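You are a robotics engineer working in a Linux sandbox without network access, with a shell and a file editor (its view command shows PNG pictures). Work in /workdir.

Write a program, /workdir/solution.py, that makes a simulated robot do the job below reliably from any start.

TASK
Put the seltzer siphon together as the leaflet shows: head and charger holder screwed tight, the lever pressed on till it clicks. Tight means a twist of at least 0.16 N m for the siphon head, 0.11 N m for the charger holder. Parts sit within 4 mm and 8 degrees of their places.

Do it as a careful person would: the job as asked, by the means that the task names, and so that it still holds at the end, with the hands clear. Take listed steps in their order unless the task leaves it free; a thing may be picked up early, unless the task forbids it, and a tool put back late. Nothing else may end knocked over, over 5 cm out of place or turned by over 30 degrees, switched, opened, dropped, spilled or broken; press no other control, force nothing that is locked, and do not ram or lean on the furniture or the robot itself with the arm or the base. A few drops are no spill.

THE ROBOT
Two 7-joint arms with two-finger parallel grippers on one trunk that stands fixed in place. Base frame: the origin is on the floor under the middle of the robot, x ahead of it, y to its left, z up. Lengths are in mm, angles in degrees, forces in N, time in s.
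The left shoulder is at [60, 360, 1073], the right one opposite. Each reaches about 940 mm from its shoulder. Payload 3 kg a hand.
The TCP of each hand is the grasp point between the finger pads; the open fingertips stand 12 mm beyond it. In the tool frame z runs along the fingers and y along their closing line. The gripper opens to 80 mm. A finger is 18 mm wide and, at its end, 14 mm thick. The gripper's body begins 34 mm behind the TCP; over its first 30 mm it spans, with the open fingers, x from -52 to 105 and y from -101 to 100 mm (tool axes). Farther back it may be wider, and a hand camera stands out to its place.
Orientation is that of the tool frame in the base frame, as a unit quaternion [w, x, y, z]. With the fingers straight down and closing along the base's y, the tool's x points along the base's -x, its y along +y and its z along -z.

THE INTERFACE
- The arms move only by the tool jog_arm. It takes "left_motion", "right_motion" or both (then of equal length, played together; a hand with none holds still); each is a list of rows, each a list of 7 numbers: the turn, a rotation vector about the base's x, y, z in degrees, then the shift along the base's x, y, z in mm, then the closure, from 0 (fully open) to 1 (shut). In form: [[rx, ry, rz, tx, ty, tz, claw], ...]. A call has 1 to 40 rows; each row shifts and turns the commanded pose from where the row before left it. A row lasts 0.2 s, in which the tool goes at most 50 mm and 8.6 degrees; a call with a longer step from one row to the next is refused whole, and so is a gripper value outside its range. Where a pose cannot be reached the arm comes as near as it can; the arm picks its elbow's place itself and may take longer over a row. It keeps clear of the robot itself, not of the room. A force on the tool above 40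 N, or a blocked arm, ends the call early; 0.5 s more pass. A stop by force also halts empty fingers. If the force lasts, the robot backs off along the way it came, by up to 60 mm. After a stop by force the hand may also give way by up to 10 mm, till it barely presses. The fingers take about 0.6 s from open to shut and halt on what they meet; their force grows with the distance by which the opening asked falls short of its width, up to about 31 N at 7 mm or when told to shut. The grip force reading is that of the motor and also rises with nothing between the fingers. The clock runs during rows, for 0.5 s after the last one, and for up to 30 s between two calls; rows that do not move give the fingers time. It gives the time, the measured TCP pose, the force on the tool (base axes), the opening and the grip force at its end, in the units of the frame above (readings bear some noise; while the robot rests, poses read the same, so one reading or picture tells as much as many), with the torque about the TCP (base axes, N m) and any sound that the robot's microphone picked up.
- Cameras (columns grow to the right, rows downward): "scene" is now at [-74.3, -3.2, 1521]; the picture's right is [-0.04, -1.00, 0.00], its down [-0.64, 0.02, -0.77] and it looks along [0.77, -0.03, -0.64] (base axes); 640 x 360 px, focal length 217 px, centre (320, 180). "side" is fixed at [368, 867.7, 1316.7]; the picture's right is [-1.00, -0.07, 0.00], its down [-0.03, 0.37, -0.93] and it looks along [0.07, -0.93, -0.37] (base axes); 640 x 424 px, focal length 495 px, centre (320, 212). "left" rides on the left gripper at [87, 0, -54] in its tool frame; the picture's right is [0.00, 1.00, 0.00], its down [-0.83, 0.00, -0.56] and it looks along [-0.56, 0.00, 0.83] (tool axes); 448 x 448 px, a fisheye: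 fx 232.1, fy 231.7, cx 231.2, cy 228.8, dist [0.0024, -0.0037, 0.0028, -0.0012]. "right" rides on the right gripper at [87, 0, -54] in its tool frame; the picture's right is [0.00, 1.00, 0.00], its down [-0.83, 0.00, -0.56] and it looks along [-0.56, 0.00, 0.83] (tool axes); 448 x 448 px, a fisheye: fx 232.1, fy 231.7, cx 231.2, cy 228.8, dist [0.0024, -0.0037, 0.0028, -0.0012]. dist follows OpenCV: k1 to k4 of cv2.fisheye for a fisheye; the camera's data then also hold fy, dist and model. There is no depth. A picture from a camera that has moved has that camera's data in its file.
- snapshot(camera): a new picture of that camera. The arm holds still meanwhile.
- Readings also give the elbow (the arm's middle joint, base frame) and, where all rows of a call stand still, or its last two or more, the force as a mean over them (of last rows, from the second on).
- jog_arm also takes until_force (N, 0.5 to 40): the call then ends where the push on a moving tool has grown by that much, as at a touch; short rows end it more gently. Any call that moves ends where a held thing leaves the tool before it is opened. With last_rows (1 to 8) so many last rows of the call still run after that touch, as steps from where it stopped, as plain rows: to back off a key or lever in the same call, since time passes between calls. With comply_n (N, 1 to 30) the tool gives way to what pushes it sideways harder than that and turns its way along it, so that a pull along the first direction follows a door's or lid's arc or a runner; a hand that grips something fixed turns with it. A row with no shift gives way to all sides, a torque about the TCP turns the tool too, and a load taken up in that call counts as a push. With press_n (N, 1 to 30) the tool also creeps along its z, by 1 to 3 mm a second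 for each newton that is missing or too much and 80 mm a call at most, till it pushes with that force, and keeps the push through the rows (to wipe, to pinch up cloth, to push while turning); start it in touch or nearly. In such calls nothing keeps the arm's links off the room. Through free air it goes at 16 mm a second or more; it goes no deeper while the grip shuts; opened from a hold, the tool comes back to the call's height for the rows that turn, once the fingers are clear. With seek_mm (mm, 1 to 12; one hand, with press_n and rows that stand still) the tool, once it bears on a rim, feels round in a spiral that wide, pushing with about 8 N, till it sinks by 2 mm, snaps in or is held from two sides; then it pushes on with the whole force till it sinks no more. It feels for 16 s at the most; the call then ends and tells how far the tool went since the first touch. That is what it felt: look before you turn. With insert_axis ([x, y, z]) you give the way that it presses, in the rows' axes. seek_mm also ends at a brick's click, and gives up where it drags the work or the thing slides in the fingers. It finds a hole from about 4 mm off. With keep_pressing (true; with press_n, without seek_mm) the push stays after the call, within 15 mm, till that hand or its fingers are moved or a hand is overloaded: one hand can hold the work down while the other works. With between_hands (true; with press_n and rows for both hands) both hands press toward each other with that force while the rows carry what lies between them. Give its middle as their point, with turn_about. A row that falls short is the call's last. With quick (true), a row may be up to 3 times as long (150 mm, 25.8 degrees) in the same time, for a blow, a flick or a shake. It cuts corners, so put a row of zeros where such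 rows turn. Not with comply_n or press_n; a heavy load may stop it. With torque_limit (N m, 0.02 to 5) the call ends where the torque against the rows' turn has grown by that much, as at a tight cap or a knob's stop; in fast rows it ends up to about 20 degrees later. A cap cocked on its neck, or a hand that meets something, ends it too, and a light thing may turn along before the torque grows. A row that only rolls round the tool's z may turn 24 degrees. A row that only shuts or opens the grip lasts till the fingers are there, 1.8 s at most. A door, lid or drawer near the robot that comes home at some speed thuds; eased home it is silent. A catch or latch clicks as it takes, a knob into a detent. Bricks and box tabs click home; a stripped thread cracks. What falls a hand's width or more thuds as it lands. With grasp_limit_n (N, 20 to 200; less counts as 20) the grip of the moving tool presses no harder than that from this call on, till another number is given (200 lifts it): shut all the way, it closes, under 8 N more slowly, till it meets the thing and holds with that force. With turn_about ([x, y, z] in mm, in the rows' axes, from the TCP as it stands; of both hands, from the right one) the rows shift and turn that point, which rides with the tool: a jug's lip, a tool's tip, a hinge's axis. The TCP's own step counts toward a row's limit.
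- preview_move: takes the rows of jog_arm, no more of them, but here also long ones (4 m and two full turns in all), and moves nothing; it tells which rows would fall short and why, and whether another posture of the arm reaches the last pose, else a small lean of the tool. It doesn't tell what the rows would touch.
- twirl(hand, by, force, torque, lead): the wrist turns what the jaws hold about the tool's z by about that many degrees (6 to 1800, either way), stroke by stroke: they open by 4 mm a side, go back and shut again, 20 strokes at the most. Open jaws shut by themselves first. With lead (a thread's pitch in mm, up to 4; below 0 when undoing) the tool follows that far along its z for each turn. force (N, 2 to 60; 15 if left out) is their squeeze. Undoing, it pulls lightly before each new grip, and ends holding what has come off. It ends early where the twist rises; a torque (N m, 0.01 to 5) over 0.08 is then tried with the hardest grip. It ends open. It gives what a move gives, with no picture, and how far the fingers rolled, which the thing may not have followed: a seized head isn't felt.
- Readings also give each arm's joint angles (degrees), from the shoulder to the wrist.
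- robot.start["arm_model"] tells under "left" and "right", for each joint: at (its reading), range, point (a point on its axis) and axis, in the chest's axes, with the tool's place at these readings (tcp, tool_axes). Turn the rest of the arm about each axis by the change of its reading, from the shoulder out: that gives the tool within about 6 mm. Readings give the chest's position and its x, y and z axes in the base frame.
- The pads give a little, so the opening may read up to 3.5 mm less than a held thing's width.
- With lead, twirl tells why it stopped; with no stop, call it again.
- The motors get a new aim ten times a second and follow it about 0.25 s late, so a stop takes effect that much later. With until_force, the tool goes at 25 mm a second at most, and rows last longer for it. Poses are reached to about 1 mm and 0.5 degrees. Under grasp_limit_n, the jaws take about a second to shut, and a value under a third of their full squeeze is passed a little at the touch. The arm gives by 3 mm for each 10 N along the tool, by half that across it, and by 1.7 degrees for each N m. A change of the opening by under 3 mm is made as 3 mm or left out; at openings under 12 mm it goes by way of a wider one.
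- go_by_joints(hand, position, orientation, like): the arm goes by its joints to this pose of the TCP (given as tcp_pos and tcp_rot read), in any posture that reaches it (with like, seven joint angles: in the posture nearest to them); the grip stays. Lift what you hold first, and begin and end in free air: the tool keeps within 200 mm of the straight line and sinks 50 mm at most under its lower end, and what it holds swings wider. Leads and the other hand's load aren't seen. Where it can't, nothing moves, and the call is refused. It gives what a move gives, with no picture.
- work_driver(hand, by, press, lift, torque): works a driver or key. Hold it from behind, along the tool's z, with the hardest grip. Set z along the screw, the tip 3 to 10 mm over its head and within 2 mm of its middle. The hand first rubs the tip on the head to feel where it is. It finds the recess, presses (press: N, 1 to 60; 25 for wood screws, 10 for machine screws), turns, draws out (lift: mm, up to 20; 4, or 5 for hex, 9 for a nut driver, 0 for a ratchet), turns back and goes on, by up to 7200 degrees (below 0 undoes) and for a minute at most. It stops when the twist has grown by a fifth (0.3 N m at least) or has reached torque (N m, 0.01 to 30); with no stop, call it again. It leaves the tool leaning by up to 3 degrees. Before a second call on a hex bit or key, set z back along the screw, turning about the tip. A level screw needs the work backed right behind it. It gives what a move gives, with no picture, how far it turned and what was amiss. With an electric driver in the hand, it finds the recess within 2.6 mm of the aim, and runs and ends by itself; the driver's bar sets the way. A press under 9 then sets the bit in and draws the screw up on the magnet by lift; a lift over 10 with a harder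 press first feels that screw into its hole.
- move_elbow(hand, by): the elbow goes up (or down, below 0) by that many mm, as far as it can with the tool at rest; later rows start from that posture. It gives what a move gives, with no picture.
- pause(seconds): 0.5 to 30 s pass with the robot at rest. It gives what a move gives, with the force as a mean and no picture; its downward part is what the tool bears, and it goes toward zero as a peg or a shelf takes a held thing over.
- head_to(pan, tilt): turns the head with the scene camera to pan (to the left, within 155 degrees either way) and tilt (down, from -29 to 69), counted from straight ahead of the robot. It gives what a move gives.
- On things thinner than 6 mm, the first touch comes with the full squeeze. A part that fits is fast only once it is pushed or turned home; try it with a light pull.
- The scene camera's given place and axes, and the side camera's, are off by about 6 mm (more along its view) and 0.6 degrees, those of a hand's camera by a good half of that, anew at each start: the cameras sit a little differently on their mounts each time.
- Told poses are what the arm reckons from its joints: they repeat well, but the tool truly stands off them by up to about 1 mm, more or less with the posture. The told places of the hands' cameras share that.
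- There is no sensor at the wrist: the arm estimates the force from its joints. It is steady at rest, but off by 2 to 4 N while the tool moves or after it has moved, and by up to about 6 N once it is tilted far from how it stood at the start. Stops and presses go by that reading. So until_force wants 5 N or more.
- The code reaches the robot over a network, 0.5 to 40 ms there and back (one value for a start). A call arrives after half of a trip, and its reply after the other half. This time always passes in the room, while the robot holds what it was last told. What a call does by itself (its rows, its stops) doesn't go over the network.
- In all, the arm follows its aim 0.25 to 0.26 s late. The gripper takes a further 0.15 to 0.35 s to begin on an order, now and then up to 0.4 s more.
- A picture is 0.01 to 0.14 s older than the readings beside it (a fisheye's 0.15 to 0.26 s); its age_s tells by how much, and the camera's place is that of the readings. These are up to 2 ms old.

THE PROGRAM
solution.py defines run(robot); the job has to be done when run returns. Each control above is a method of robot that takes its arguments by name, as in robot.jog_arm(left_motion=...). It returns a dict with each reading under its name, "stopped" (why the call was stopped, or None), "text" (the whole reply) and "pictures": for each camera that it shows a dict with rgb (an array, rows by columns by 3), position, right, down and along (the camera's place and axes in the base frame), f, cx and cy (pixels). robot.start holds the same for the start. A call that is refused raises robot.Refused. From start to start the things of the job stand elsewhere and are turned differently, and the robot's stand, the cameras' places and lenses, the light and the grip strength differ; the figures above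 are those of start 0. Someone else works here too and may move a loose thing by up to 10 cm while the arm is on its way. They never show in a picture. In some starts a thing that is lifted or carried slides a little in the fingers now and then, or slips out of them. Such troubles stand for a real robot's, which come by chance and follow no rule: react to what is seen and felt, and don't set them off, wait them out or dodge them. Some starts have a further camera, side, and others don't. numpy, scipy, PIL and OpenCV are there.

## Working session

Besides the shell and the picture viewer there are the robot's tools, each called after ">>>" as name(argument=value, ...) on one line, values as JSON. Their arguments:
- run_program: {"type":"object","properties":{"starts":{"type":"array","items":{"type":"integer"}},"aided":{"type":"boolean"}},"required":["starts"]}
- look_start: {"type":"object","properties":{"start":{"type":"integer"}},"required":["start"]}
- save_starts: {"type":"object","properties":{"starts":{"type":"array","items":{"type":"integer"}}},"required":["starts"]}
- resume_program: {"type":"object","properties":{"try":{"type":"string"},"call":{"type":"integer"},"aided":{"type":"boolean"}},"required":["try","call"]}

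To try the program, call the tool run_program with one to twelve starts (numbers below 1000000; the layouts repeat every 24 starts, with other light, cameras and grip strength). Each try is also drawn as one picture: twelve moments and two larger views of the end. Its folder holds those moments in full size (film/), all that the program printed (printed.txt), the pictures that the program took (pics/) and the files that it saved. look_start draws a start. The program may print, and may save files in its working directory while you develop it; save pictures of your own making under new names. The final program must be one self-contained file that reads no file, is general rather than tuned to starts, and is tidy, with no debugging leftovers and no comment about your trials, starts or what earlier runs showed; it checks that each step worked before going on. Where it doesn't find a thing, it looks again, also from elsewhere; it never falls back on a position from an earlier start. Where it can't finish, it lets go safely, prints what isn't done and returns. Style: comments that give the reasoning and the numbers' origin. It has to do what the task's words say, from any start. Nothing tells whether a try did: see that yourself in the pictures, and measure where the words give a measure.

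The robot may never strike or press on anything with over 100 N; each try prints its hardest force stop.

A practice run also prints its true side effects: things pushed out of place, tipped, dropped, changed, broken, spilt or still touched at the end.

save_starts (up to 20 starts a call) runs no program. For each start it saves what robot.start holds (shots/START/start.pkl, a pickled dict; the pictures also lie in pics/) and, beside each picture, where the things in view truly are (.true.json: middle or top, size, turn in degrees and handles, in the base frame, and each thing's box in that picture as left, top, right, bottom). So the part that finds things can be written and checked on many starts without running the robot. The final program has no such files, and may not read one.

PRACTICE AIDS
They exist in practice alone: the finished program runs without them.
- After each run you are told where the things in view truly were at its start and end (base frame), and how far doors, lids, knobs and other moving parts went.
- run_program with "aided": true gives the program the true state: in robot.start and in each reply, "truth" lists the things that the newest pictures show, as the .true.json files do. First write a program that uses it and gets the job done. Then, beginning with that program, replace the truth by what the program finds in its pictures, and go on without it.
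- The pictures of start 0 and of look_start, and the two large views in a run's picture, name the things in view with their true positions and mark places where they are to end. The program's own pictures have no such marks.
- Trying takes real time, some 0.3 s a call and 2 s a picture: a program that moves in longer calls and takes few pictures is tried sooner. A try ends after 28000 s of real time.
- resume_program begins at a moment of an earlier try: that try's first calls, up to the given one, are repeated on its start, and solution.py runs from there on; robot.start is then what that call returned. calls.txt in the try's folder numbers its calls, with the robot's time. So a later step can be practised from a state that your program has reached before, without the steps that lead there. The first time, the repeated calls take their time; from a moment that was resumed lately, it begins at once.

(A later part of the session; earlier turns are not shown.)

```bash
cd /workdir/dev; python3 sum.py 040 132 135 138 139 140
```

```text
start132 |sle:l v30.7 |sea:l v9.3 |tub:l v146.8 v-0.6 conf(k25 head 0.53) |hea:r v7.5 insp(hea [0.8 3.6 7.9] t2 0.66) <c126 the head doesn't sit in its place> 731[-0.03,0.15,0.54,0.01] |lev:r v3.4 v-1.8 |cha:l slid(k54 0 -1 2 -5 -0 -1) v8.0 |hol:r v |hol:l v3.3 727[-0.01,0.12,0.38,0.03] t698 real 1062 cpu 57
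start135 |bot:l v |sle:l v30.4 |sea:l v9.5 |tub:l v150.2 v149.8 v-0.6 insp(tub [ 3.5 -2.3 -0.4] t1 0.81) <c125 the tube doesn't sit in its place> insp(tub [ 3.1 -1.9 -0.8] t2 0.81) insp(tub [ 3.6 -1.6 -0.7] t1 0.81) <c153 the tube doesn't sit in its place> insp(tub [ 3.3 -1.6 -0.6] t1 0.83) insp(tub [ 3.5 -1.6 -0.6] t1 0.87) <c183 the tube doesn't sit in its place> insp(tub [ 3.5 -1.4 -0.5] t1 0.89) insp(tub [ 3.6 -1.3 -0.3] t1 0.89) <c212 the tube doesn't sit in its place> insp(tub [ 3.6 -1.5 -0.6] t1 0.86) |tub:l v146.7 v-0.8 |hea:r v6.5 723[-0.03,0.08,0.61,-0.04] |lev:r v |lev:r v3.0 v-1.7 |cha:r v-0.3 |hol:l v3.4 conf(k106 holder 0.52) conf(k109 holder 0.52) 723[-0.12,0.23,0.45,-0.13] t924 real 1260 cpu 61
start138 |bot:l v |sle:l v30.0 |sea:l v9.5 |tub:l v155.9 slid(k26 4 -6 -4 -0 -0 -0) v149.5 v152.2 slid(k32 4 -5 -0 0 -0 0) v149.7 v152.1 slid(k40 4 -6 -3 -0 -0 -0) v155.2 v149.5 <c178 the tube doesn't go down to its seat> slid(k50 3 -5 -3 0 -0 0) v149.5 v149.4 slid(k59 3 -5 -3 0 -0 0) v150.2 v149.8 slid(k66 3 -4 -3 0 0 0) v150.5 v149.9 slid(k76 3 -5 -3 0 0 0) v149.6 <c297 the tube doesn't go down to its seat> slid(k83 3 -4 -3 0 0 0) v149.6 v149.3 slid(k91 3 -6 -1 -1 -1 0) v152.0 v149.2 slid(k98 3 -6 -1 -1 -1 -0) v150.9 v149.1 slid(k105 3 -5 -3 0 0 0) v148.8 <c403 the tube doesn't go down to its seat> slid(k113 3 -4 -1 -1 -0 0) v151.1 v151.3 v149.5 slid(k120 -2 4 -0 1 1 0) v149.5 v150.5 slid(k129 -2 4 -0 2 1 0) v151.0 bot(k135 0.30) <c510 the bottle isn't where it was> slid(k140 -2 4 -0 2 1 0) v150.7 v150.1 slid(k147 -2 4 -0 2 1 0) v151.4 v148.0 slid(k154 -2 4 -0 2 1 0) v150.4 v151.2 slid(k162 -3 6 -0 2 1 0) v150.3 <c617 the tube doesn't go down to its seat> slid(k168 -2 4 -0 2 1 0) v150.6 v149.8 slid(k175 -3 6 -0 2 1 0) v150.3 v148.9 slid(k184 -3 6 0 2 1 0) v150.0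 v150.5 slid(k194 -4 7 -0 3 1 1) v149.9 <c740 the tube doesn't go down to its seat> slid(k202 -4 7 -0 3 1 -0) v149.3 bot(k209 0.30) <c781 the bottle isn't where it was> <c785 hands aren't clear: there is no room to lay the tube down> <c785 done: push the riser tube in; set the head on; screw the head tight; press the lever on; put the charger in; set the holder on; screw the holder tight; see that all sits in its place> t917 real 1217 cpu 176
start139 |bot:l !c31(l stopped in row 5 (left hand): the held thing left the tool; the commanded pose is now the measured one F [1.2, -0.9, -2.3]) <c31 the left hand didn't arrive: stopped in row 5 (left hand): the held thing left the tool; the commanded pose is now the measured one> |bot:l v |sle:l v30.3 |sea:r !c103(r stopped in row 8 (right hand): the held thing left the tool; the commanded pose is now the measured one thud F [0.1, 0.6, -1.1]) <c103 the right hand didn't arrive: stopped in row 8 (right hand): the held thing left the tool; the commanded pose is now the measured one> conf(k35 seal 0.54) |sea:l <c134 the fingers didn't close on the seal as they should> MISSING ['tube']  |sea:r !c168(r stopped in row 12 (right hand): the held thing left the tool; the commanded pose is now the measured one F [-0.2, -0.2, -0.9]) <c168 the right hand didn't arrive: stopped in row 12 (right hand): the held thing left the tool; the commanded pose is now the measured one> |sea:r slid(k57 -2 3 2 21 12 -0) v4.0 !c221(r None F [0.2, 1.7, -0.9] ['right hand out of reach, approached as far as the arm can: row 1 (row 1: the arm is stretched; short by 10.0 mm and 0.0 degrees)']) <c223 no free way for the left hand> <c223 no free way for the left hand> <c223 no free way for the left hand> <c223 no free way for the left hand> <c223 no free way for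 the left hand> <c223 no free way for the left hand> <c223 no free way for the left hand> <c223 hands aren't clear: no free way for the left hand> <c223 done: push the riser tube in; set the head on; screw the head tight; press the lever on; put the charger in; set the holder on; screw the holder tight; see that all sits in its place> t458 real 411 cpu 71
start140 |bot:l v |sle:l v30.4 |sea:r v9.0 |tub:l !c94(l stopped in row 14 (left hand): the held thing left the tool; the commanded pose is now the measured one thud F [-1.2, 2.0, -0.3]) <c94 the left hand didn't arrive: stopped in row 14 (left hand): the held thing left the tool; the commanded pose is now the measured one> conf(k31 tube 0.17) |tub:r <c120 the tube isn't where it was> conf(k40 tube 0.13) |tub:r <c145 the tube isn't where it was> conf(k49 tube 0.08) |tub:r <c170 the tube isn't where it was> conf(k58 tube 0.18) |tub:r <c194 the tube isn't where it was> conf(k67 tube 0.04) |tub:r <c220 the tube isn't where it was> conf(k76 tube 0.07) |tub:r <c244 the tube isn't where it was> <c245 done: push the riser tube in; set the head on; screw the head tight; press the lever on; put the charger in; set the holder on; screw the holder tight; see that all sits in its place> t533 real 477 cpu 102
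```

```bash
cd /workdir; cat src/g_job.py | head -420
```

```text
# ---------------------------------------------------------------------------- handling the parts

class Grip(NamedTuple):
    """A way to take a part. Point and lines are in the part's own frame."""
    point: tuple  # what comes between the pads
    depth: float  # how far that is beyond the TCP; the pads end at 12
    width: float  # what the opening then reads
    lines: tuple  # the directions in which the jaws may close
    tilts: tuple  # how far the hand may lean, about that direction
    spare: float = 22.0  # how much wider the jaws open
    final: bool = True  # whether it can put the part on, or only bring it within better reach

    @property
    def opening(self):
        return min(self.width + self.spare, 80)


def level(*yaws):
    return tuple(tuple(turn(z=yaw)[:3, 0]) for yaw in yaws)


AROUND, ENDWISE = level(*range(0, 360, 15)), ((0, 0, 1), (0, 0, -1))
STEEP, LEANING = (0, 12, -12), (0, 12, -12, 24, -24, 35, -35)
SLANTED = LEANING + (45, -45, 55, -55)
# From the side, with 10 mm between camera and bench and between gripper and spout.
HOLD = Grip((0, 0, 99), 6, 61.4, AROUND, (75,))
# Each part is taken as deeply as its seat allows, so that it can slide a little and still be held.
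GRIPS = {
    "bottle": [HOLD, Grip((0, 0, 168), 2, 34.7, AROUND, LEANING)],
    "sleeve": [Grip((0, 0, 40), 4, 25.3, AROUND, SLANTED, spare=26),  # under the flange
               Grip((0, 0, 11), 5, 25.3, AROUND, SLANTED, final=False),
               Grip((0, 0, 29.5), 3, 59, ENDWISE, LEANING, spare=12, final=False)],
    "seal": [Grip((0, 0, 2.5), 1, 31.9, AROUND, STEEP)],
    # By the stub, to push it home. The corners of leaning fingers have to clear the flange.
    "tube": [Grip((0, 0, 171), 6, 11.2, AROUND, STEEP),
             Grip((0, 0, 174), 6, 11.2, AROUND, SLANTED[len(STEEP):]),
             Grip((0, 0, 120), 6, 7.5, AROUND, STEEP, final=False)],
    "head": [Grip((0, 0, 29.5), 3, 45.9, level(43, 137, 223, 317), LEANING),  # past its spout
             Grip((0, 0, 8), 5, 47.8, AROUND, SLANTED, final=False),
             Grip((0, SOCKET, 34), 3, 23.8, level(0, 180), SLANTED, final=False),
             Grip((38, 0, 37), 4, 8.2, level(90, 270), SLANTED, final=False)],
    "lever": [Grip((0, 0, 8), 6, 18.3, level(90, 270), LEANING),
              Grip((-21, 0, 6), 8, 61.5, level(0, 180), SLANTED, spare=12, final=False),
              Grip((-24, 0, 5.5), 8, 9.4, ENDWISE, LEANING, final=False)],
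    "charger": [Grip((0, 0, 44), 3, 17.4, AROUND, SLANTED),
                Grip((0, 0, 33), 6, 17.4, AROUND, LEANING, spare=12, final=False),
                Grip((0, 0, 32.5), 5, 65, ENDWISE, LEANING, spare=12, final=False)],
    "holder": [Grip((0, 0, 37), 3.5, 31.3, AROUND, SLANTED),
               Grip((0, 0, 30), 7, 31.3, AROUND, LEANING, spare=10, final=False),
               Grip((0, 0, 11), 5, 31.3, AROUND, SLANTED, spare=12, final=False),
               # End to end, and off the axis, since a finger would fit into the bore.
               *(Grip((0, y, 28.5), 3.5, 57, ENDWISE, LEANING, spare=12, final=False)
                 for y in (9, -9))],
}
FINAL_GRIPS = {name: [grip for grip in grips if grip.final] for name, grips in GRIPS.items()}
# For screwing the hand is upright, and on the holder the fingers go round above the lever.
SCREW_GRIPS = {"head": GRIPS["head"][0]._replace(tilts=(0,), point=(0, 0, 32)),
               "holder": GRIPS["holder"][0]._replace(tilts=(0,), point=(0, 0, 47))}


class Seat(NamedTuple):
    """Where and how a part goes on. Heights are counted from its place in the finished siphon."""
    base: str
    point: tuple  # that place, in the frame of the base
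    stops: tuple  # the heights at which it is lined up, each 5 mm before a rim has to pass another
    entered: float  # it has to get this low before it is pushed or let go
    push: float = 0.0  # the force (N) that gets a push fit home; they take 25 at the most
    rest: float = 0.0  # where it sits at first: on the start of its thread, if it has one
    rim: float = -np.inf  # the fingertips stop at this height, short of a rim below them


SEATS = {
    "sleeve": Seat("bottle", (0, 0, 123), (60,), 45, rim=59),  # it slides the rest of the way
    "seal": Seat("bottle", (0, 0, 182), (20,), 19, rim=1),
    "tube": Seat("seal", (0, 0, -155), (165,), 150, push=30),
    "head": Seat("bottle", (0, 0, 166), (44, 29), 9, rest=6.4),
    "lever": Seat("head", (0, 0, 54), (15,), 6, push=32),
    "charger": Seat("head", (0, SOCKET, 22), (33,), 10),
    "holder": Seat("head", (0, SOCKET, 37), (55, 18), 8, rest=4.3),
}
CLEAR = 20.0  # a part arrives this far above its first stop, in case it has slid on the way
TOUCH = 7.0  # N: the least that stands out from the force reading's error
GIVE = 0.6  # mm by which the arm yields to each newton; to push, it aims that much deeper


class Plan(NamedTuple):
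    cost: float = np.inf
    hand: str = None
    grip: Grip = None
    grasp: np.ndarray = None  # the tool's pose in the part's frame
    place: np.ndarray = None


COST = operator.attrgetter("cost")


def slant(tools):
    """The cost of leaning: a hand that points straight down is the most exact."""
    tilt = np.degrees(np.arccos(np.clip(-tools[..., 2, 2], -1, 1)))
    return (tilt / 30) ** 2 + (np.maximum(tilt - 60, 0) / 5) ** 2


def stretch(points):
    """The cost of working over these points. Straight down, a hand reaches out by 770 mm."""
    far = np.max([length((points - SHOULDERS[hand])[:, :2]) for hand in HANDS], 0)
    return (np.maximum(far - 690, 0) / 30) ** 2


def tip_height(tool, opening):
    corners = [(x, side * (opening / 2 + 12), 12) for x in (9, -9) for side in (1, -1)]
    return carried(tool, corners)[:, 2].min()


def off_bench(tool, grip):
    """The lift, if any, that keeps the fingertips 2 mm over the bench."""
    return shift(z=max(TABLE + 2 - tip_height(tool, grip.opening), 0))


def grasps(grip, pose):
    """The tool poses that take a part, which has this pose, with this grip."""
    lines, tools = np.array(grip.lines) @ pose[:3, :3].T, []
    if grip.lines is AROUND and 10 < lean(pose) < 170:
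        lines = np.outer((1, -1), np.cross(pose[:3, 2], UP))
    for line, tilt in itertools.product(lines, grip.tilts):
        slope = math.degrees(math.atan2(line[2], length(line[:2])))
        if abs(slope) < 22:
            tool = (shift(*carried(pose, grip.point)) @ turn(z=heading(line) - 90) @ turn(x=slope)
                    @ turn(y=180 - tilt) @ shift(z=-grip.depth))
            tools.append(off_bench(tool, grip) @ tool)
    return np.reshape(tools, (-1, 4, 4))


def approach(grip, tools):
    """From where the hand comes to a grasp: from above the low things, or from the side."""
    if grip is HOLD:
        return -60 * unit(tools[..., :3, 2] * (1, 1, 0))
    return np.maximum(TABLE + 90 - tools[..., 2, 3:], 45) * UP


def hover(name):
    """How high a thing is carried over the bench. If the bottle slips, it has to land upright."""
    return 8 if name == "bottle" else 15


def all_round(pose, step=20):
    """The pose, turned to all sides about the vertical through its origin."""
    there = shift(*pose[:3, 3])
    return np.array([there @ turn(z=yaw) @ inverse(there) @ pose for yaw in range(0, 360, step)])


def tipped(name, rest, pose):
    """A way to rest, tipped toward the pose. Let go like that, the part ends the turn by itself.

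    Head and lever right themselves from 36 degrees, and return to a side from 30.
    """
    axis = unit(np.cross(rest[:3, :3] @ pose[2, :3], UP))
    return grounded(name, turn(*(30 if lean(rest) < 1 else 20) * axis) @ rest)


class Handling(Bench):
    """Takes parts up and sets them down."""

    def __init__(self, robot):
        super().__init__(robot)
        # For each hand: the move that gets it clear of what it is at, and how it grips.
        self.retreats, self.grips = dict.fromkeys(HANDS), dict.fromkeys(HANDS, HOLD)
        self.mishaps = []  # the grips and tool poses of grasps that didn't work out

    def group(self, name):
        return self.siphon if name == "bottle" else [self.things[name]]

    def supports(self, body):
        return [other for other in self.standing(body) if other.covers(body.middle)]

    @contextlib.contextmanager
    def without(self, bodies):
        """For planning with things that will be elsewhere by then."""
        known = self.things
        self.things = {name: body for name, body in known.items() if body not in bodies}
        yield
        self.things = known

    def picks(self, group, grips):
        """The ways to take the group by its first body, the best one first."""
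        pose, picks = group[0].pose, []
        for hand, grip in itertools.product(HANDS, grips):
            tools = grasps(grip, pose)
            costs = slant(tools) + self.rate(hand, tools, grip.opening,
                                             group + self.supports(group[0]), approach(grip, tools))
            for failed in (tool for its, tool in self.mishaps if its is grip and len(tools)):
                costs += (8 * ramp(length(turn_between(failed, tools)), 50, 0)
                          + 4 * (abs(tools[:, 2, 2] - failed[2, 2]) < 0.01))
            picks += [Plan(cost, hand, grip, inverse(pose) @ tool)
                      for cost, tool in zip(costs, tools) if cost < np.inf]
        return sorted(picks, key=COST)

    def plan(self, name, pose, grips, places, lift, aim=(), extra=0.0):
        """The best way to take a part from the pose to one of the places, coming from above."""
        group, best, tried = self.group(name), Plan(), set()
        there = [Body(body.shape, pose @ inverse(group[0].pose) @ body.pose) for body in group]
        extra = extra + length(turn_between(pose, places)) / 150  # turning it takes time
        # Where any turn of the part's axis will do, grasps that differ by such a turn end alike.
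        telling = 2 if len(places) > 1 and max(map(lean, places)) < 1 else slice(3)
        with self.without(group):
            for pick in self.picks(there, grips):
                kind = (pick.hand, pick.grip, *pick.grasp[telling, :3].round(2).flat)
                if kind not in tried and not self.held(pick.hand):
                    tried.add(kind)
                    whole = self.placing(pick, places, lift, aim, extra, best.cost)
                    best = min(best, whole, key=COST)
        return best

    def placing(self, pick, places, lift, aim=(), extra=0.0, to_beat=np.inf):
        """The plan, carried on to the best of the places."""
        tools = places @ pick.grasp
        # With its camera toward its own shoulder the wrist has the most room to turn.
        outward = unit((tools[:, :3, 3] - SHOULDERS[pick.hand]) * (1, 1, 0))
        costs = pick.cost + extra + slant(tools) + (1 + (tools[:, :3, 0] * outward).sum(1)) / 2
        costs[(costs >= min(to_beat, BARRED)) | (abs(tools[:, 2, 1]) > 0.5)] = np.inf
        open_ = np.isfinite(costs)
        costs[open_] += self.rate(pick.hand, tools[open_], pick.grip.opening, aim, lift * UP)
        return pick._replace(cost=costs.min(), place=places[costs.argmin()])

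    def close_on(self, name, hand, grip, grasp):
        """Brings the hand to the grasp and shuts it."""
        body = self.things[name]
        aim = [body, *self.supports(body), *(self.siphon if name in self.built else ())]
        self.grips[hand], self.closure[hand] = grip, 1 - grip.opening / 80
        back = shift(*approach(grip, body.pose @ grasp))
        self.travel(hand, back @ body.pose @ grasp, aim, rest=2)
        self.confirm(name, hand)
        self.retreats[hand] = back
        self.slide(hand, back @ body.pose @ grasp)

        def require(condition, trouble):
            if not condition:
                self.mishaps.append((grip, body.pose @ grasp))
                raise Trouble(trouble)

        require(not self.slide(hand, body.pose @ grasp, 5, until_force=10, rest=1),
                f"the hand met something on its way to the {name}")
        if name not in self.built:
            self.refit(name, hand)  # a loose part may be moved up to the last moment
        self.slide(hand, body.pose @ grasp)
        require(self.short_of(hand, body.pose @ grasp) < 3, f"the hand can't get to the {name}")
        self.grip(hand, 0)
        # The pads give, and most of all where only their tips reach a flat part.
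        require(-5 < self.opening(hand) - grip.width < 2.8,
                f"the fingers didn't close on the {name} as they should")

    def take(self, name, plan):
        self.close_on(name, plan.hand, plan.grip, plan.grasp)
        self.grasps[plan.hand], change = plan.grasp, inverse(self.things[name].pose @ plan.grasp)
        for body in self.group(name):
            body.pose, body.hand = change @ body.pose, plan.hand

    def has_hold(self, hand):
        """Fingers that have lost their part are shut, or on their way there with no force."""
        squeezing = self.opening(hand) > 3 and self.now[hand + "_grip_force"] > 5
        return squeezing and bool(self.held(hand))

    def check_hold(self, hand):
        if not self.has_hold(hand):
            raise Trouble("the part has slipped out of the fingers")

    def lift(self, name, plan):
        """Takes the part and lifts it clear of what it stood in or on."""
        body = self.things[name]
        top = cloud(self.supports(body))[:, 2].max(initial=TABLE) if name != "bottle" else TABLE
        height = top - cloud([body])[:, 2].min() + hover(name)
        self.take(name, plan)
        if self.rise(plan.hand, height, 10):
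            raise Trouble(f"the {name} didn't come up")
        self.retreats[plan.hand] = None
        self.check_hold(plan.hand)

    def carry(self, name, place):
        """Takes a thing to this place at 150 mm a second; the tall bottle goes half as fast."""
        body = self.things[name]
        self.travel(body.hand, place @ inverse(body.pose), step=15 if name == "bottle" else 30)
        self.check_hold(body.hand)

    def let_go(self, hand):
        """Opens the hand and draws it back. What it had stays where it is."""
        for body in self.held(hand):
            body.pose, body.hand = self.pose(hand) @ body.pose, None
        if self.closure[hand] == 1:
            self.grip(hand, max(self.grips[hand].opening, self.opening(hand) + 10))
        self.draw_back(hand)

    def draw_back(self, hand):
        back, self.retreats[hand] = self.retreats[hand], None
        if back is not None and self.slide(hand, back @ self.pose(hand), 12, rest=1):
            raise Trouble(f"the {hand} hand is caught")

    def sink(self, hand, by, force):
        """Straight down, ever more slowly, till the force is met. Tells whether it was."""
        shares = 1 - np.linspace(1, 0, min(math.ceil(by / 1.5), 40) + 1)[1:] ** 1.5
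        return self.jog(hand, [shift(z=-by * share) @ self.pose(hand) for share in shares],
                        until_force=force)

    def set_down(self, name, plan):
        """Sets what the hand has down on the bench."""
        hand, body = plan.hand, self.things[name]
        goal = plan.place @ inverse(body.pose)
        self.carry(name, shift(z=hover(name)) @ plan.place)
        self.retreats[hand] = shift(*approach(plan.grip, goal))
        if not self.sink(hand, hover(name) + 10, TOUCH):
            raise Trouble(f"the {name} found nothing to stand on")
        self.let_go(hand)
        if self.rest_on_bench(name) > 10 and name in self.survey([name]):
            raise Trouble(f"the {name} has rolled away")

    def rest_on_bench(self, name):
        """Takes a thing to have settled into the nearest way to rest. Returns by what angle."""
        pose = self.things[name].pose
        rest = max(RESTS[name], key=lambda each: each[2, :3] @ pose[2, :3])
        rest = turn(z=turn_between(rest, pose)[2]) @ rest
        change = shift(*(pose - rest)[:2, 3]) @ rest @ inverse(pose)
        for body in self.group(name):
            body.pose = change @ body.pose
        return lean(change)

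    def spots(self, name, room):
        """Points of the bench, first the part's own, and their costs.

        The best ones have this much room around them and lie near to both arms.
        """
        points = np.mgrid[self.edge + 60:800:20, -300:301:20, TABLE:TABLE + 1].reshape(3, -1).T
        points = np.vstack([(*self.things[name].pose[:2, 3], TABLE), points])
        costs = stretch(points) + ramp(points[:, 0] - self.edge, 120, 60)
        for body in self.standing(*self.group(name)):
            apart = cdist(points[:, :2], cloud([body])[:300, :2]).min(1)
            costs += (np.maximum(room - apart, 0) / 35) ** 2
            costs[1:][apart[1:] < 50] = np.inf
        apart = cdist(points[:, :2], self.strangers[:, :2]).min(1, initial=np.inf)
        return points, costs + (np.maximum(80 - apart, 0) / 15) ** 2

    def lay_bys(self, name):
        """The best spot to lay a thing down and two others, each turned to all sides."""
        points, costs = (each[1:] for each in self.spots(name, 170))
        for _ in range(3):
            point = points[costs.argmin()]
            costs[length(points - point) < 120] = np.inf
            yield all_round(shift(*point[:2]), 45)

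    def detour(self, name, seats, lift):
        """A plan to lay a part where, and turned so that, it can well be taken to be put on."""
        pose, best = self.things[name].pose, Plan()
        for spot in self.lay_bys(name):
            places, costs = [], []
            for rest in RESTS[name]:
                # Where that takes more than one move, the first is to get it nearer to upright,
                # or else to turn another side of it toward the hands.
                onward = 36 + lean(rest) / 5 - length(turn_between(pose, spot @ rest)) / 30
                if lean(rest) < 91:
                    onward = np.minimum(onward, [
                        self.plan(name, place, FINAL_GRIPS[name], seats, lift, self.siphon).cost
                        for place in spot @ rest])
                places += [*spot @ rest, *spot @ tipped(name, rest, pose)]
                costs += [*onward, *onward + 6]
            best = min(best, self.plan(name, pose, GRIPS[name], np.array(places), 15, extra=costs),
                       key=COST)
            if best.cost < 20:
                break
        return best

    def holding(self, name):
        """The start of a plan for a thing that a hand has already."""
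        body = self.things[name]
        return Plan(0, body.hand, self.grips[body.hand], inverse(body.pose))

    def put_aside(self, name):
        """Lays down what a hand has. If the fingertips get to the bench first, it lets go there."""
        pick = self.holding(name)
        rests = [off_bench(rest @ pick.grasp, pick.grip) @ rest for rest in RESTS[name]]
        plan = min((self.placing(pick, spot @ rest, 15)
                    for spot in self.lay_bys(name) for rest in rests), key=COST)
        if plan.cost == np.inf:
            raise Trouble(f"there is no room to lay the {name} down")
        self.set_down(name, plan)


# ---------------------------------------------------------------------------- the job

THREAD = 720.0  # both threads take two turns
TIGHT = 0.26  # N m: the larger of the twists asked for, and 0.1 for the reading's error
# Where a part is tried when it lands on a rim. The fits leave about 1 mm of play.
PECKS = [(0, 0), *1.6 * np.array(level(0, 120, 240, 60, 180, 300))[:, :2]]


def stroke_poses(name, hand, pose):
    """The tool's poses along the clockwise stroke that suits the wrist's span best."""
    tools = grasps(SCREW_GRIPS[name], pose)
    middle = heading(pose[:3, 3] - SHOULDERS[hand]) - 45 * SIDE[hand]
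    first = tools[abs(spots_of(tools, hand)[:, 3] - middle - 95).argmin()]
    return np.array([first @ turn(z=by) for by in np.linspace(0, 190, 7)])


class Job(Handling):
    def __init__(self, robot):
        super().__init__(robot)
        self.turned, self.vain_searches = {"head": 0.0, "holder": 0.0}, 0

    def hold_for(self, name, place):
        """The best way to hold the bottle at this place while the other hand screws the part."""
        seat, best = place @ inverse(self.things["bottle"].pose) @ self.seat(name), Plan()
        with self.without(self.siphon):
            holds = self.picks([Body(SHAPES["bottle"], place)], [HOLD])
        for hold in holds:
            if hold.cost < best.cost:
                arm, tool = self.arms[hold.hand], place @ hold.grasp
                holding = arm.balls(arm.reach(tool[None])[0][0], tool, HOLD.width)
                arm = self.arms[OTHER[hold.hand]]
                tools = stroke_poses(name, arm.hand, seat)
                tools = np.concatenate([tools, shift(z=45) @ tools])
                joints, cost = arm.reach(tools)
                cost += jostling(arm.balls(joints, tools, SCREW_GRIPS[name].opening), holding)
                if hold.cost + cost.max() < min(best.cost, BARRED):
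```

```bash
cd /workdir; cat src/g_job.py | tail -n +421
```

```text
                    best = hold._replace(cost=hold.cost + cost.max())
        return best

    def blocking(self, name, points):
        """What it costs to take a part while the siphon stands at each of the points."""
        radius = 60 if SEATS[name].base == "head" else 31  # with the spout, or the bottle alone
        least = np.full(len(points), 30.0)
        with self.without(self.siphon):
            picks = self.picks([self.things[name]], GRIPS[name])
        for hand, grip in {(pick.hand, pick.grip) for pick in picks}:
            own = [pick for pick in picks if (pick.hand, pick.grip) == (hand, grip)]
            tools = self.things[name].pose @ np.array([pick.grasp for pick in own])
            arm = self.arms[hand]
            for pick, balls in zip(own, arm.balls(arm.reach(tools)[0], tools, grip.opening)):
                balls = balls[balls[:, 2] - balls[:, 3] < TABLE + 260]
                room = (cdist(points[:, :2], balls[:, :2]) - balls[:, 3]).min(1) - radius
                least = np.minimum(least, pick.cost + crowding(room) + 2 * (not grip.final))
        return least

    def make_room(self, name, staying=0.0):
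        """Moves the bottle, if need be, to where both hands can work on it and round it."""
        bottle = self.things[name]
        points, costs = self.spots(name, 100)
        costs += sum(self.blocking(part, points) for part in SEATS
                     if self.things.get(part) in self.standing(*self.siphon))
        costs[0] += staying
        costs[1:] += 3 + length(points[1:] - points[0]) / 200
        chosen = np.argsort(costs)[:12]
        places = np.array([shift(*points[n] - points[0]) @ bottle.pose for n in chosen])
        screwed = "holder" if "holder" in self.built else "head"
        costs = costs[chosen] + [self.hold_for(screwed, place).cost / 2 for place in places]
        if chosen[costs.argmin()] != 0:
            grips = GRIPS[name][:2 if len(self.built) == 1 else 1]  # the neck is free only at first
            turns = 1 if screwed == "holder" else 8  # the holder stands off the bottle's axis
            places = np.concatenate([all_round(place, 360 // turns) for place in places])
            plan = self.plan(name, bottle.pose, grips, places, 15, extra=np.repeat(costs, turns))
            if plan.cost == np.inf:
                raise Trouble("the bottle can't be brought to a free place")
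            self.lift(name, plan)
            self.set_down(name, plan)
            self.confirm(name, plan.hand)
            self.park(plan.hand)

    def seat(self, name, pose=None):
        """The part's place on the siphon. All but the lever keep the turn that they come with."""
        place = self.things[SEATS[name].base].pose @ shift(*SEATS[name].point)
        if name == "lever" or pose is None:
            return place
        return shift(*place[:3, 3]) @ turn(z=heading(pose[:3, 0]))

    def fetch(self, name):
        """Gets the part into a hand and over its seat. Returns that hand."""
        lift = SEATS[name].stops[0] + CLEAR
        for moves_left in (3, 2, 1, 0):
            body = self.things[name]
            seats = all_round(self.seat(name), 360 if name == "lever" else 20)
            plan = (self.placing(self.holding(name), seats, lift, self.siphon) if body.hand else
                    self.plan(name, body.pose, FINAL_GRIPS[name], seats, lift, self.siphon))
            if body.hand or plan.cost < 12 or not moves_left:
                break
            detour = self.detour(name, seats, lift)
            if detour.cost + 3 >= plan.cost:
                break
            self.lift(name, detour)
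            self.set_down(name, detour)
            self.park(detour.hand)
        if plan.cost == np.inf:
            if body.hand:
                self.put_aside(name)
            raise Trouble(f"no hand can put the {name} on")
        if not body.hand:
            self.lift(name, plan)
        self.carry(name, shift(z=lift) @ plan.place)
        return plan.hand

    def height(self, name):
        """How far the part is above its seat."""
        body = self.things[name]
        pose = self.pose(body.hand) @ body.pose if body.hand else body.pose
        return pose[2, 3] - self.seat(name)[2, 3]

    def line_up(self, name, hand, within, aside=(0, 0)):
        """Looks and corrects till the part hangs straight over its seat."""
        body = self.things[name]
        for looks in range(5):
            self.check_hold(hand)
            self.sight(hand, body)
            pose = self.pose(hand) @ body.pose
            goal = shift(*aside, self.height(name)) @ self.seat(name, pose)
            if self.slide(hand, goal @ inverse(body.pose), 5, 2):
                break
            if length(goal[:3, 3] - pose[:3, 3]) < within + 0.3 * looks:
                return
        raise Trouble(f"the {name} can't be lined up")

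    def insert(self, name, hand):
        """Lines the part up and lowers it gently. Only once it has entered is it pushed home."""
        seat = SEATS[name]
        for aside in PECKS:
            for stop in seat.stops:
                self.line_up(name, hand, 5)
                if self.rise(hand, stop - self.height(name), 4, until_force=8, rest=2):
                    raise Trouble(f"the {name} met something above its seat")
            self.line_up(name, hand, 1, aside)
            tips = tip_height(self.pose(hand), self.opening(hand)) - self.seat(name)[2, 3]
            floor = seat.entered - 3 if seat.push else -GIVE * TOUCH - 3
            self.sink(hand, np.clip(tips - seat.rim, 1, self.height(name) - floor), TOUCH)
            if self.height(name) < seat.entered and (not seat.push or self.push_home(name, hand)):
                return
            self.rise(hand, seat.stops[0] + CLEAR - self.height(name), 8, rest=2)
        raise Trouble(f"the {name} doesn't go down to its seat")

    def push_home(self, name, hand):
        """Pushes on a part that has entered, unless it has only given way in the fingers."""
        body = self.things[name]
        self.sight(hand, body)
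        pose = self.pose(hand) @ body.pose
        x, y, z = (pose - self.seat(name))[:3, 3]
        if math.hypot(x, y) > 2.5 or z > SEATS[name].entered or lean(pose) > 8:
            return False
        self.sink(hand, z + GIVE * SEATS[name].push + 3, SEATS[name].push)
        return True

    def bring(self, name):
        """Takes the part to its seat and lets go of it. Returns the hand, which is above it."""
        hand, body, stop = self.fetch(name), self.things[name], SEATS[name].stops[0]
        self.watch(OTHER[hand], self.seat(name)[:3, 3] + stop * UP, self.height(name))
        above, self.heard = self.pose(hand), ""
        try:
            self.insert(name, hand)
        finally:
            self.retreats[hand] = shift(z=(above - self.pose(hand))[2, 3])
        self.retreats[hand] = shift(*-50 * self.pose(hand)[:3, 2])
        self.let_go(hand)
        body.pose = shift(z=SEATS[name].rest) @ self.seat(name, body.pose)
        return hand

    def press_lever(self, hand):
        """Presses on the hub with the shut fingertips, harder than the pads could hold it."""
        lever, aim = self.things["lever"], [self.things["lever"], *self.siphon]
        tools = all_round(tool_pose(carried(lever.pose, lever.shape.top + (15 + 12) * UP)))
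        costs = self.rate(hand, tools, 0, aim) + length(turn_between(self.pose(hand), tools)) / 90
        self.closure[hand] = 1.0
        self.travel(hand, tools[costs.argmin()], aim, rest=2)
        self.retreats[hand] = shift(z=45)
        self.sink(hand, 15 + GIVE * 33 + 3, 33)
        self.draw_back(hand)
        self.grip(hand, 80)
        if not self.clicked:
            raise Trouble("the lever didn't click")

    def centre_seal(self):
        """Squares the seal with the sleeve's flange, which is as wide, by closing on both."""
        for _ in range(3):
            off = (self.things["seal"].pose - self.seat("seal"))[:3, 3]
            if length(off) < 2:  # the play that it has in the head
                return
            way = heading(off) - heading(self.things["bottle"].pose[:3, 0])
            self.park_both()
            squaring = Grip((0, 0, 184), 8, 33, level(way, way + 180), (0,), spare=40)
            for _, hand, grip, grasp, _ in self.picks(self.siphon, [squaring])[:1]:
                self.close_on("bottle", hand, grip, grasp)
                self.let_go(hand)
                self.watch(OTHER[hand], self.seat("seal")[:3, 3])
                self.sits("seal", self.sight(hand))
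        raise Trouble("the seal doesn't come to the middle")

    def sits(self, name, pictures, height=0.0):
        """Whether the pictures show the part on its seat, at this height.

        A fit holds a part more exactly than a picture tells, so it is then taken to be right
        there. Only the seal lies loose, and may be off to a side.
        """
        body, others, point = self.things[name], self.standing(), SHAPES[name].top
        spread = [11, 11, 1, 0, 0, 0] if name == "seal" else [2, 2, 4, 0, 0, 14 * (name == "lever")]
        search(pictures, lambda _: [body], Play([body], spread), others, 1500)
        fit(pictures, [body], [Play([body], [2, 2, 2, 1, 1, 3], shift(*carried(body.pose, point)))],
            others, (3, 2))
        if agreement(pictures, body, others) < STILL_THERE:
            if name not in self.built:
                del self.things[name]
            raise Trouble(f"the {name} isn't to be seen on the siphon")
        due = shift(z=height) @ self.seat(name, body.pose)
        if name == "seal":
            due[:2, 3] = body.pose[:2, 3]
        x, y, z = carried(body.pose, point) - carried(due, point)
        if math.hypot(x, y, max(z, 0)) > 3.8 or length(turn_between(due, body.pose)) > 7:
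            return False
        body.pose = due
        return True

    def view(self, name):
        """Pictures of the part's seat from two sides."""
        for hand in HANDS:
            self.watch(hand, carried(self.seat(name), SHAPES[name].top))
        return self.sight("left")

    def put(self, name):
        rest, hand = SEATS[name].rest, "left"
        # After a trouble the part may be there already. A lever that has clicked has to stay,
        # since a pull on it would lift the siphon.
        caught = name == "lever" and self.clicked
        if not (self.on_siphon(name) and (caught or self.sits(name, self.view(name), rest))):
            self.park_both()
            hand = self.bring(name)
        if name == "lever":
            if not self.clicked:
                self.press_lever(hand)
        elif not self.sits(name, self.sight(hand), rest):
            raise Trouble(f"the {name} doesn't sit in its place")
        if name == "seal":
            self.centre_seal()
        self.built.append(name)
        for hidden in {"head": ("sleeve", "seal", "tube"), "holder": ("charger",)}.get(name, ()):
            del self.things[hidden]

    @property
    def clicked(self):
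        return "snap" in self.heard or "click" in self.heard

    def screw(self, name):
        """One hand holds the bottle and the other turns the part, stroke by stroke."""
        bottle = self.things["bottle"]
        if self.hold_for(name, bottle.pose).cost == np.inf:
            self.make_room("bottle", staying=np.inf)
        hold = self.hold_for(name, bottle.pose)
        if hold.cost == np.inf:
            raise Trouble("the bottle can't be held where it stands")
        self.close_on("bottle", hold.hand, HOLD, hold.grasp)
        if not any(self.stroke(name, OTHER[hold.hand]) for _ in range(7)):
            raise Trouble(f"the {name} doesn't get tight")
        self.park(OTHER[hold.hand])
        self.let_go(hold.hand)

    def twist(self, hand):
        """The twist between the two hands, counted against clockwise turning."""
        return (self.now[hand + "_moment"][2] - self.now[OTHER[hand] + "_moment"][2]) / 2

    def roll(self, name, hand, by, step, **options):
        """Turns the gripped part clockwise, by step a row. Returns why it stopped."""
        before, body = self.pose(hand), self.things[name]
        stopped = self.slide(hand, before @ turn(z=by), swing=step, **options)
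        done = -turn_between(before, self.pose(hand))[2]
        self.turned[name] += done
        lead = min(done / THREAD * SEATS[name].rest, self.height(name))
        body.pose = body.pose @ turn(z=-done) @ shift(z=-lead)
        return stopped

    def stroke(self, name, hand):
        """Grips the part, turns it by 190 degrees at most and lets go. Tells whether it's tight."""
        grip, pose = SCREW_GRIPS[name], self.things[name].pose
        self.close_on(name, hand, grip, inverse(pose) @ stroke_poses(name, hand, pose)[0])
        idle = borne = self.twist(hand)
        for _ in range(2):
            # The stop comes 0.25 s late, so the end of the thread is met slowly.
            step = 6 if self.turned[name] + 95 < THREAD - 45 else 2.4
            if self.roll(name, hand, 95, step, press_n=4, torque_limit=0.42):
                for _ in range(6):  # a stop takes the load off, and may be the reading's noise
                    self.roll(name, hand, 1.5, 1, rest=2)
                    borne = self.twist(hand)
                    if borne - idle > TIGHT + 0.1:
                        break
                break
        if borne == idle:
            self.rise(hand, 2)  # takes the push off, or the hand would drop as it opens
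        self.grip(hand, grip.opening)
        # The reading's error depends on the posture, so the twist is what goes on letting go.
        tight = min(borne - idle, borne - self.twist(hand)) > TIGHT
        self.draw_back(hand)
        return tight

    def check(self, name):
        """Looks the siphon over from two sides: nothing may stand proud or askew."""
        pictures = self.view(name)
        for part in self.built[1:]:
            if part in self.things and not self.sits(part, pictures):
                raise Trouble(f"the {part} doesn't sit in its place")

    def free_hands(self, name):
        """Draws both hands back, the upper one first. One that carries a part keeps it."""
        for hand in sorted(HANDS, key=lambda each: -self.pose(each)[2, 3]):
            load = [each for each in ("bottle", name) if self.things.get(each) in self.held(hand)]
            if self.has_hold(hand):
                self.draw_back(hand)
                if "bottle" in load:
                    self.put_aside("bottle")
            else:
                self.retreats[hand] = (shift(*approach(self.grips[hand], self.pose(hand)))
                                       if load and self.retreats[hand] is None
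                                       else self.retreats[hand])
                self.let_go(hand)
                if "bottle" in load:
                    self.rest_on_bench("bottle")
                elif load:
                    del self.things[name]
        self.park_both()

    def recover(self, name):
        """Gets the hands clear and looks at the bench anew."""
        self.free_hands(name)
        missing = self.survey([name] if self.calibrated else LANDMARKS + LOOSE)
        self.vain_searches += name in missing or "bottle" in missing
        if "bottle" in missing:
            raise Trouble("the bottle is nowhere to be seen")
        if name in missing:
            # From above, a part that has fallen into its seat is hard to tell.
            self.things[name] = Body(SHAPES[name], shift(z=SEATS[name].rest) @ self.seat(name))
        elif name != "bottle" and not self.on_siphon(name):
            self.make_room("bottle", staying=-6)

    def attempt(self, step, name):
        """Tries a step up to seven times, with a new look after each trouble."""
        self.vain_searches = 0
        for tries in range(7):
            try:
                if tries or name not in self.things:
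                    self.recover(name)
                self.park_both()
                step(self, name)
                return True
            except (Trouble, self.robot.Refused) as trouble:
                print(f"{name}: {trouble}")
            if self.vain_searches > 2:
                break
        return False

    def leave(self, name):
        """Lays down what a hand still has and takes both hands away."""
        try:
            self.free_hands(name)
            if name in self.things and self.things[name].hand:
                self.put_aside(name)
                self.park_both()
        except (Trouble, self.robot.Refused) as trouble:
            print(f"The hands aren't clear: {trouble}")


STEPS = {
    "stand the body in the clear": (Job.make_room, "bottle"),
    "put the sleeve in": (Job.put, "sleeve"),
    "lay the seal on": (Job.put, "seal"),
    "push the riser tube in": (Job.put, "tube"),
    "set the head on": (Job.put, "head"),
    "screw the head tight": (Job.screw, "head"),
    "press the lever on": (Job.put, "lever"),
    "put the charger in": (Job.put, "charger"),
    "set the holder on": (Job.put, "holder"),
    "screw the holder tight": (Job.screw, "holder"),
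    "see that all sits in its place": (Job.check, "lever"),
}


def run(robot):
    job, to_do = Job(robot), list(STEPS)
    while to_do and job.attempt(*STEPS[to_do[0]]):
        to_do.pop(0)
    job.leave(STEPS[to_do[0]][1] if to_do else "bottle")
    print("Not done: " + "; ".join(to_do) if to_do else "The siphon is put together.")
```

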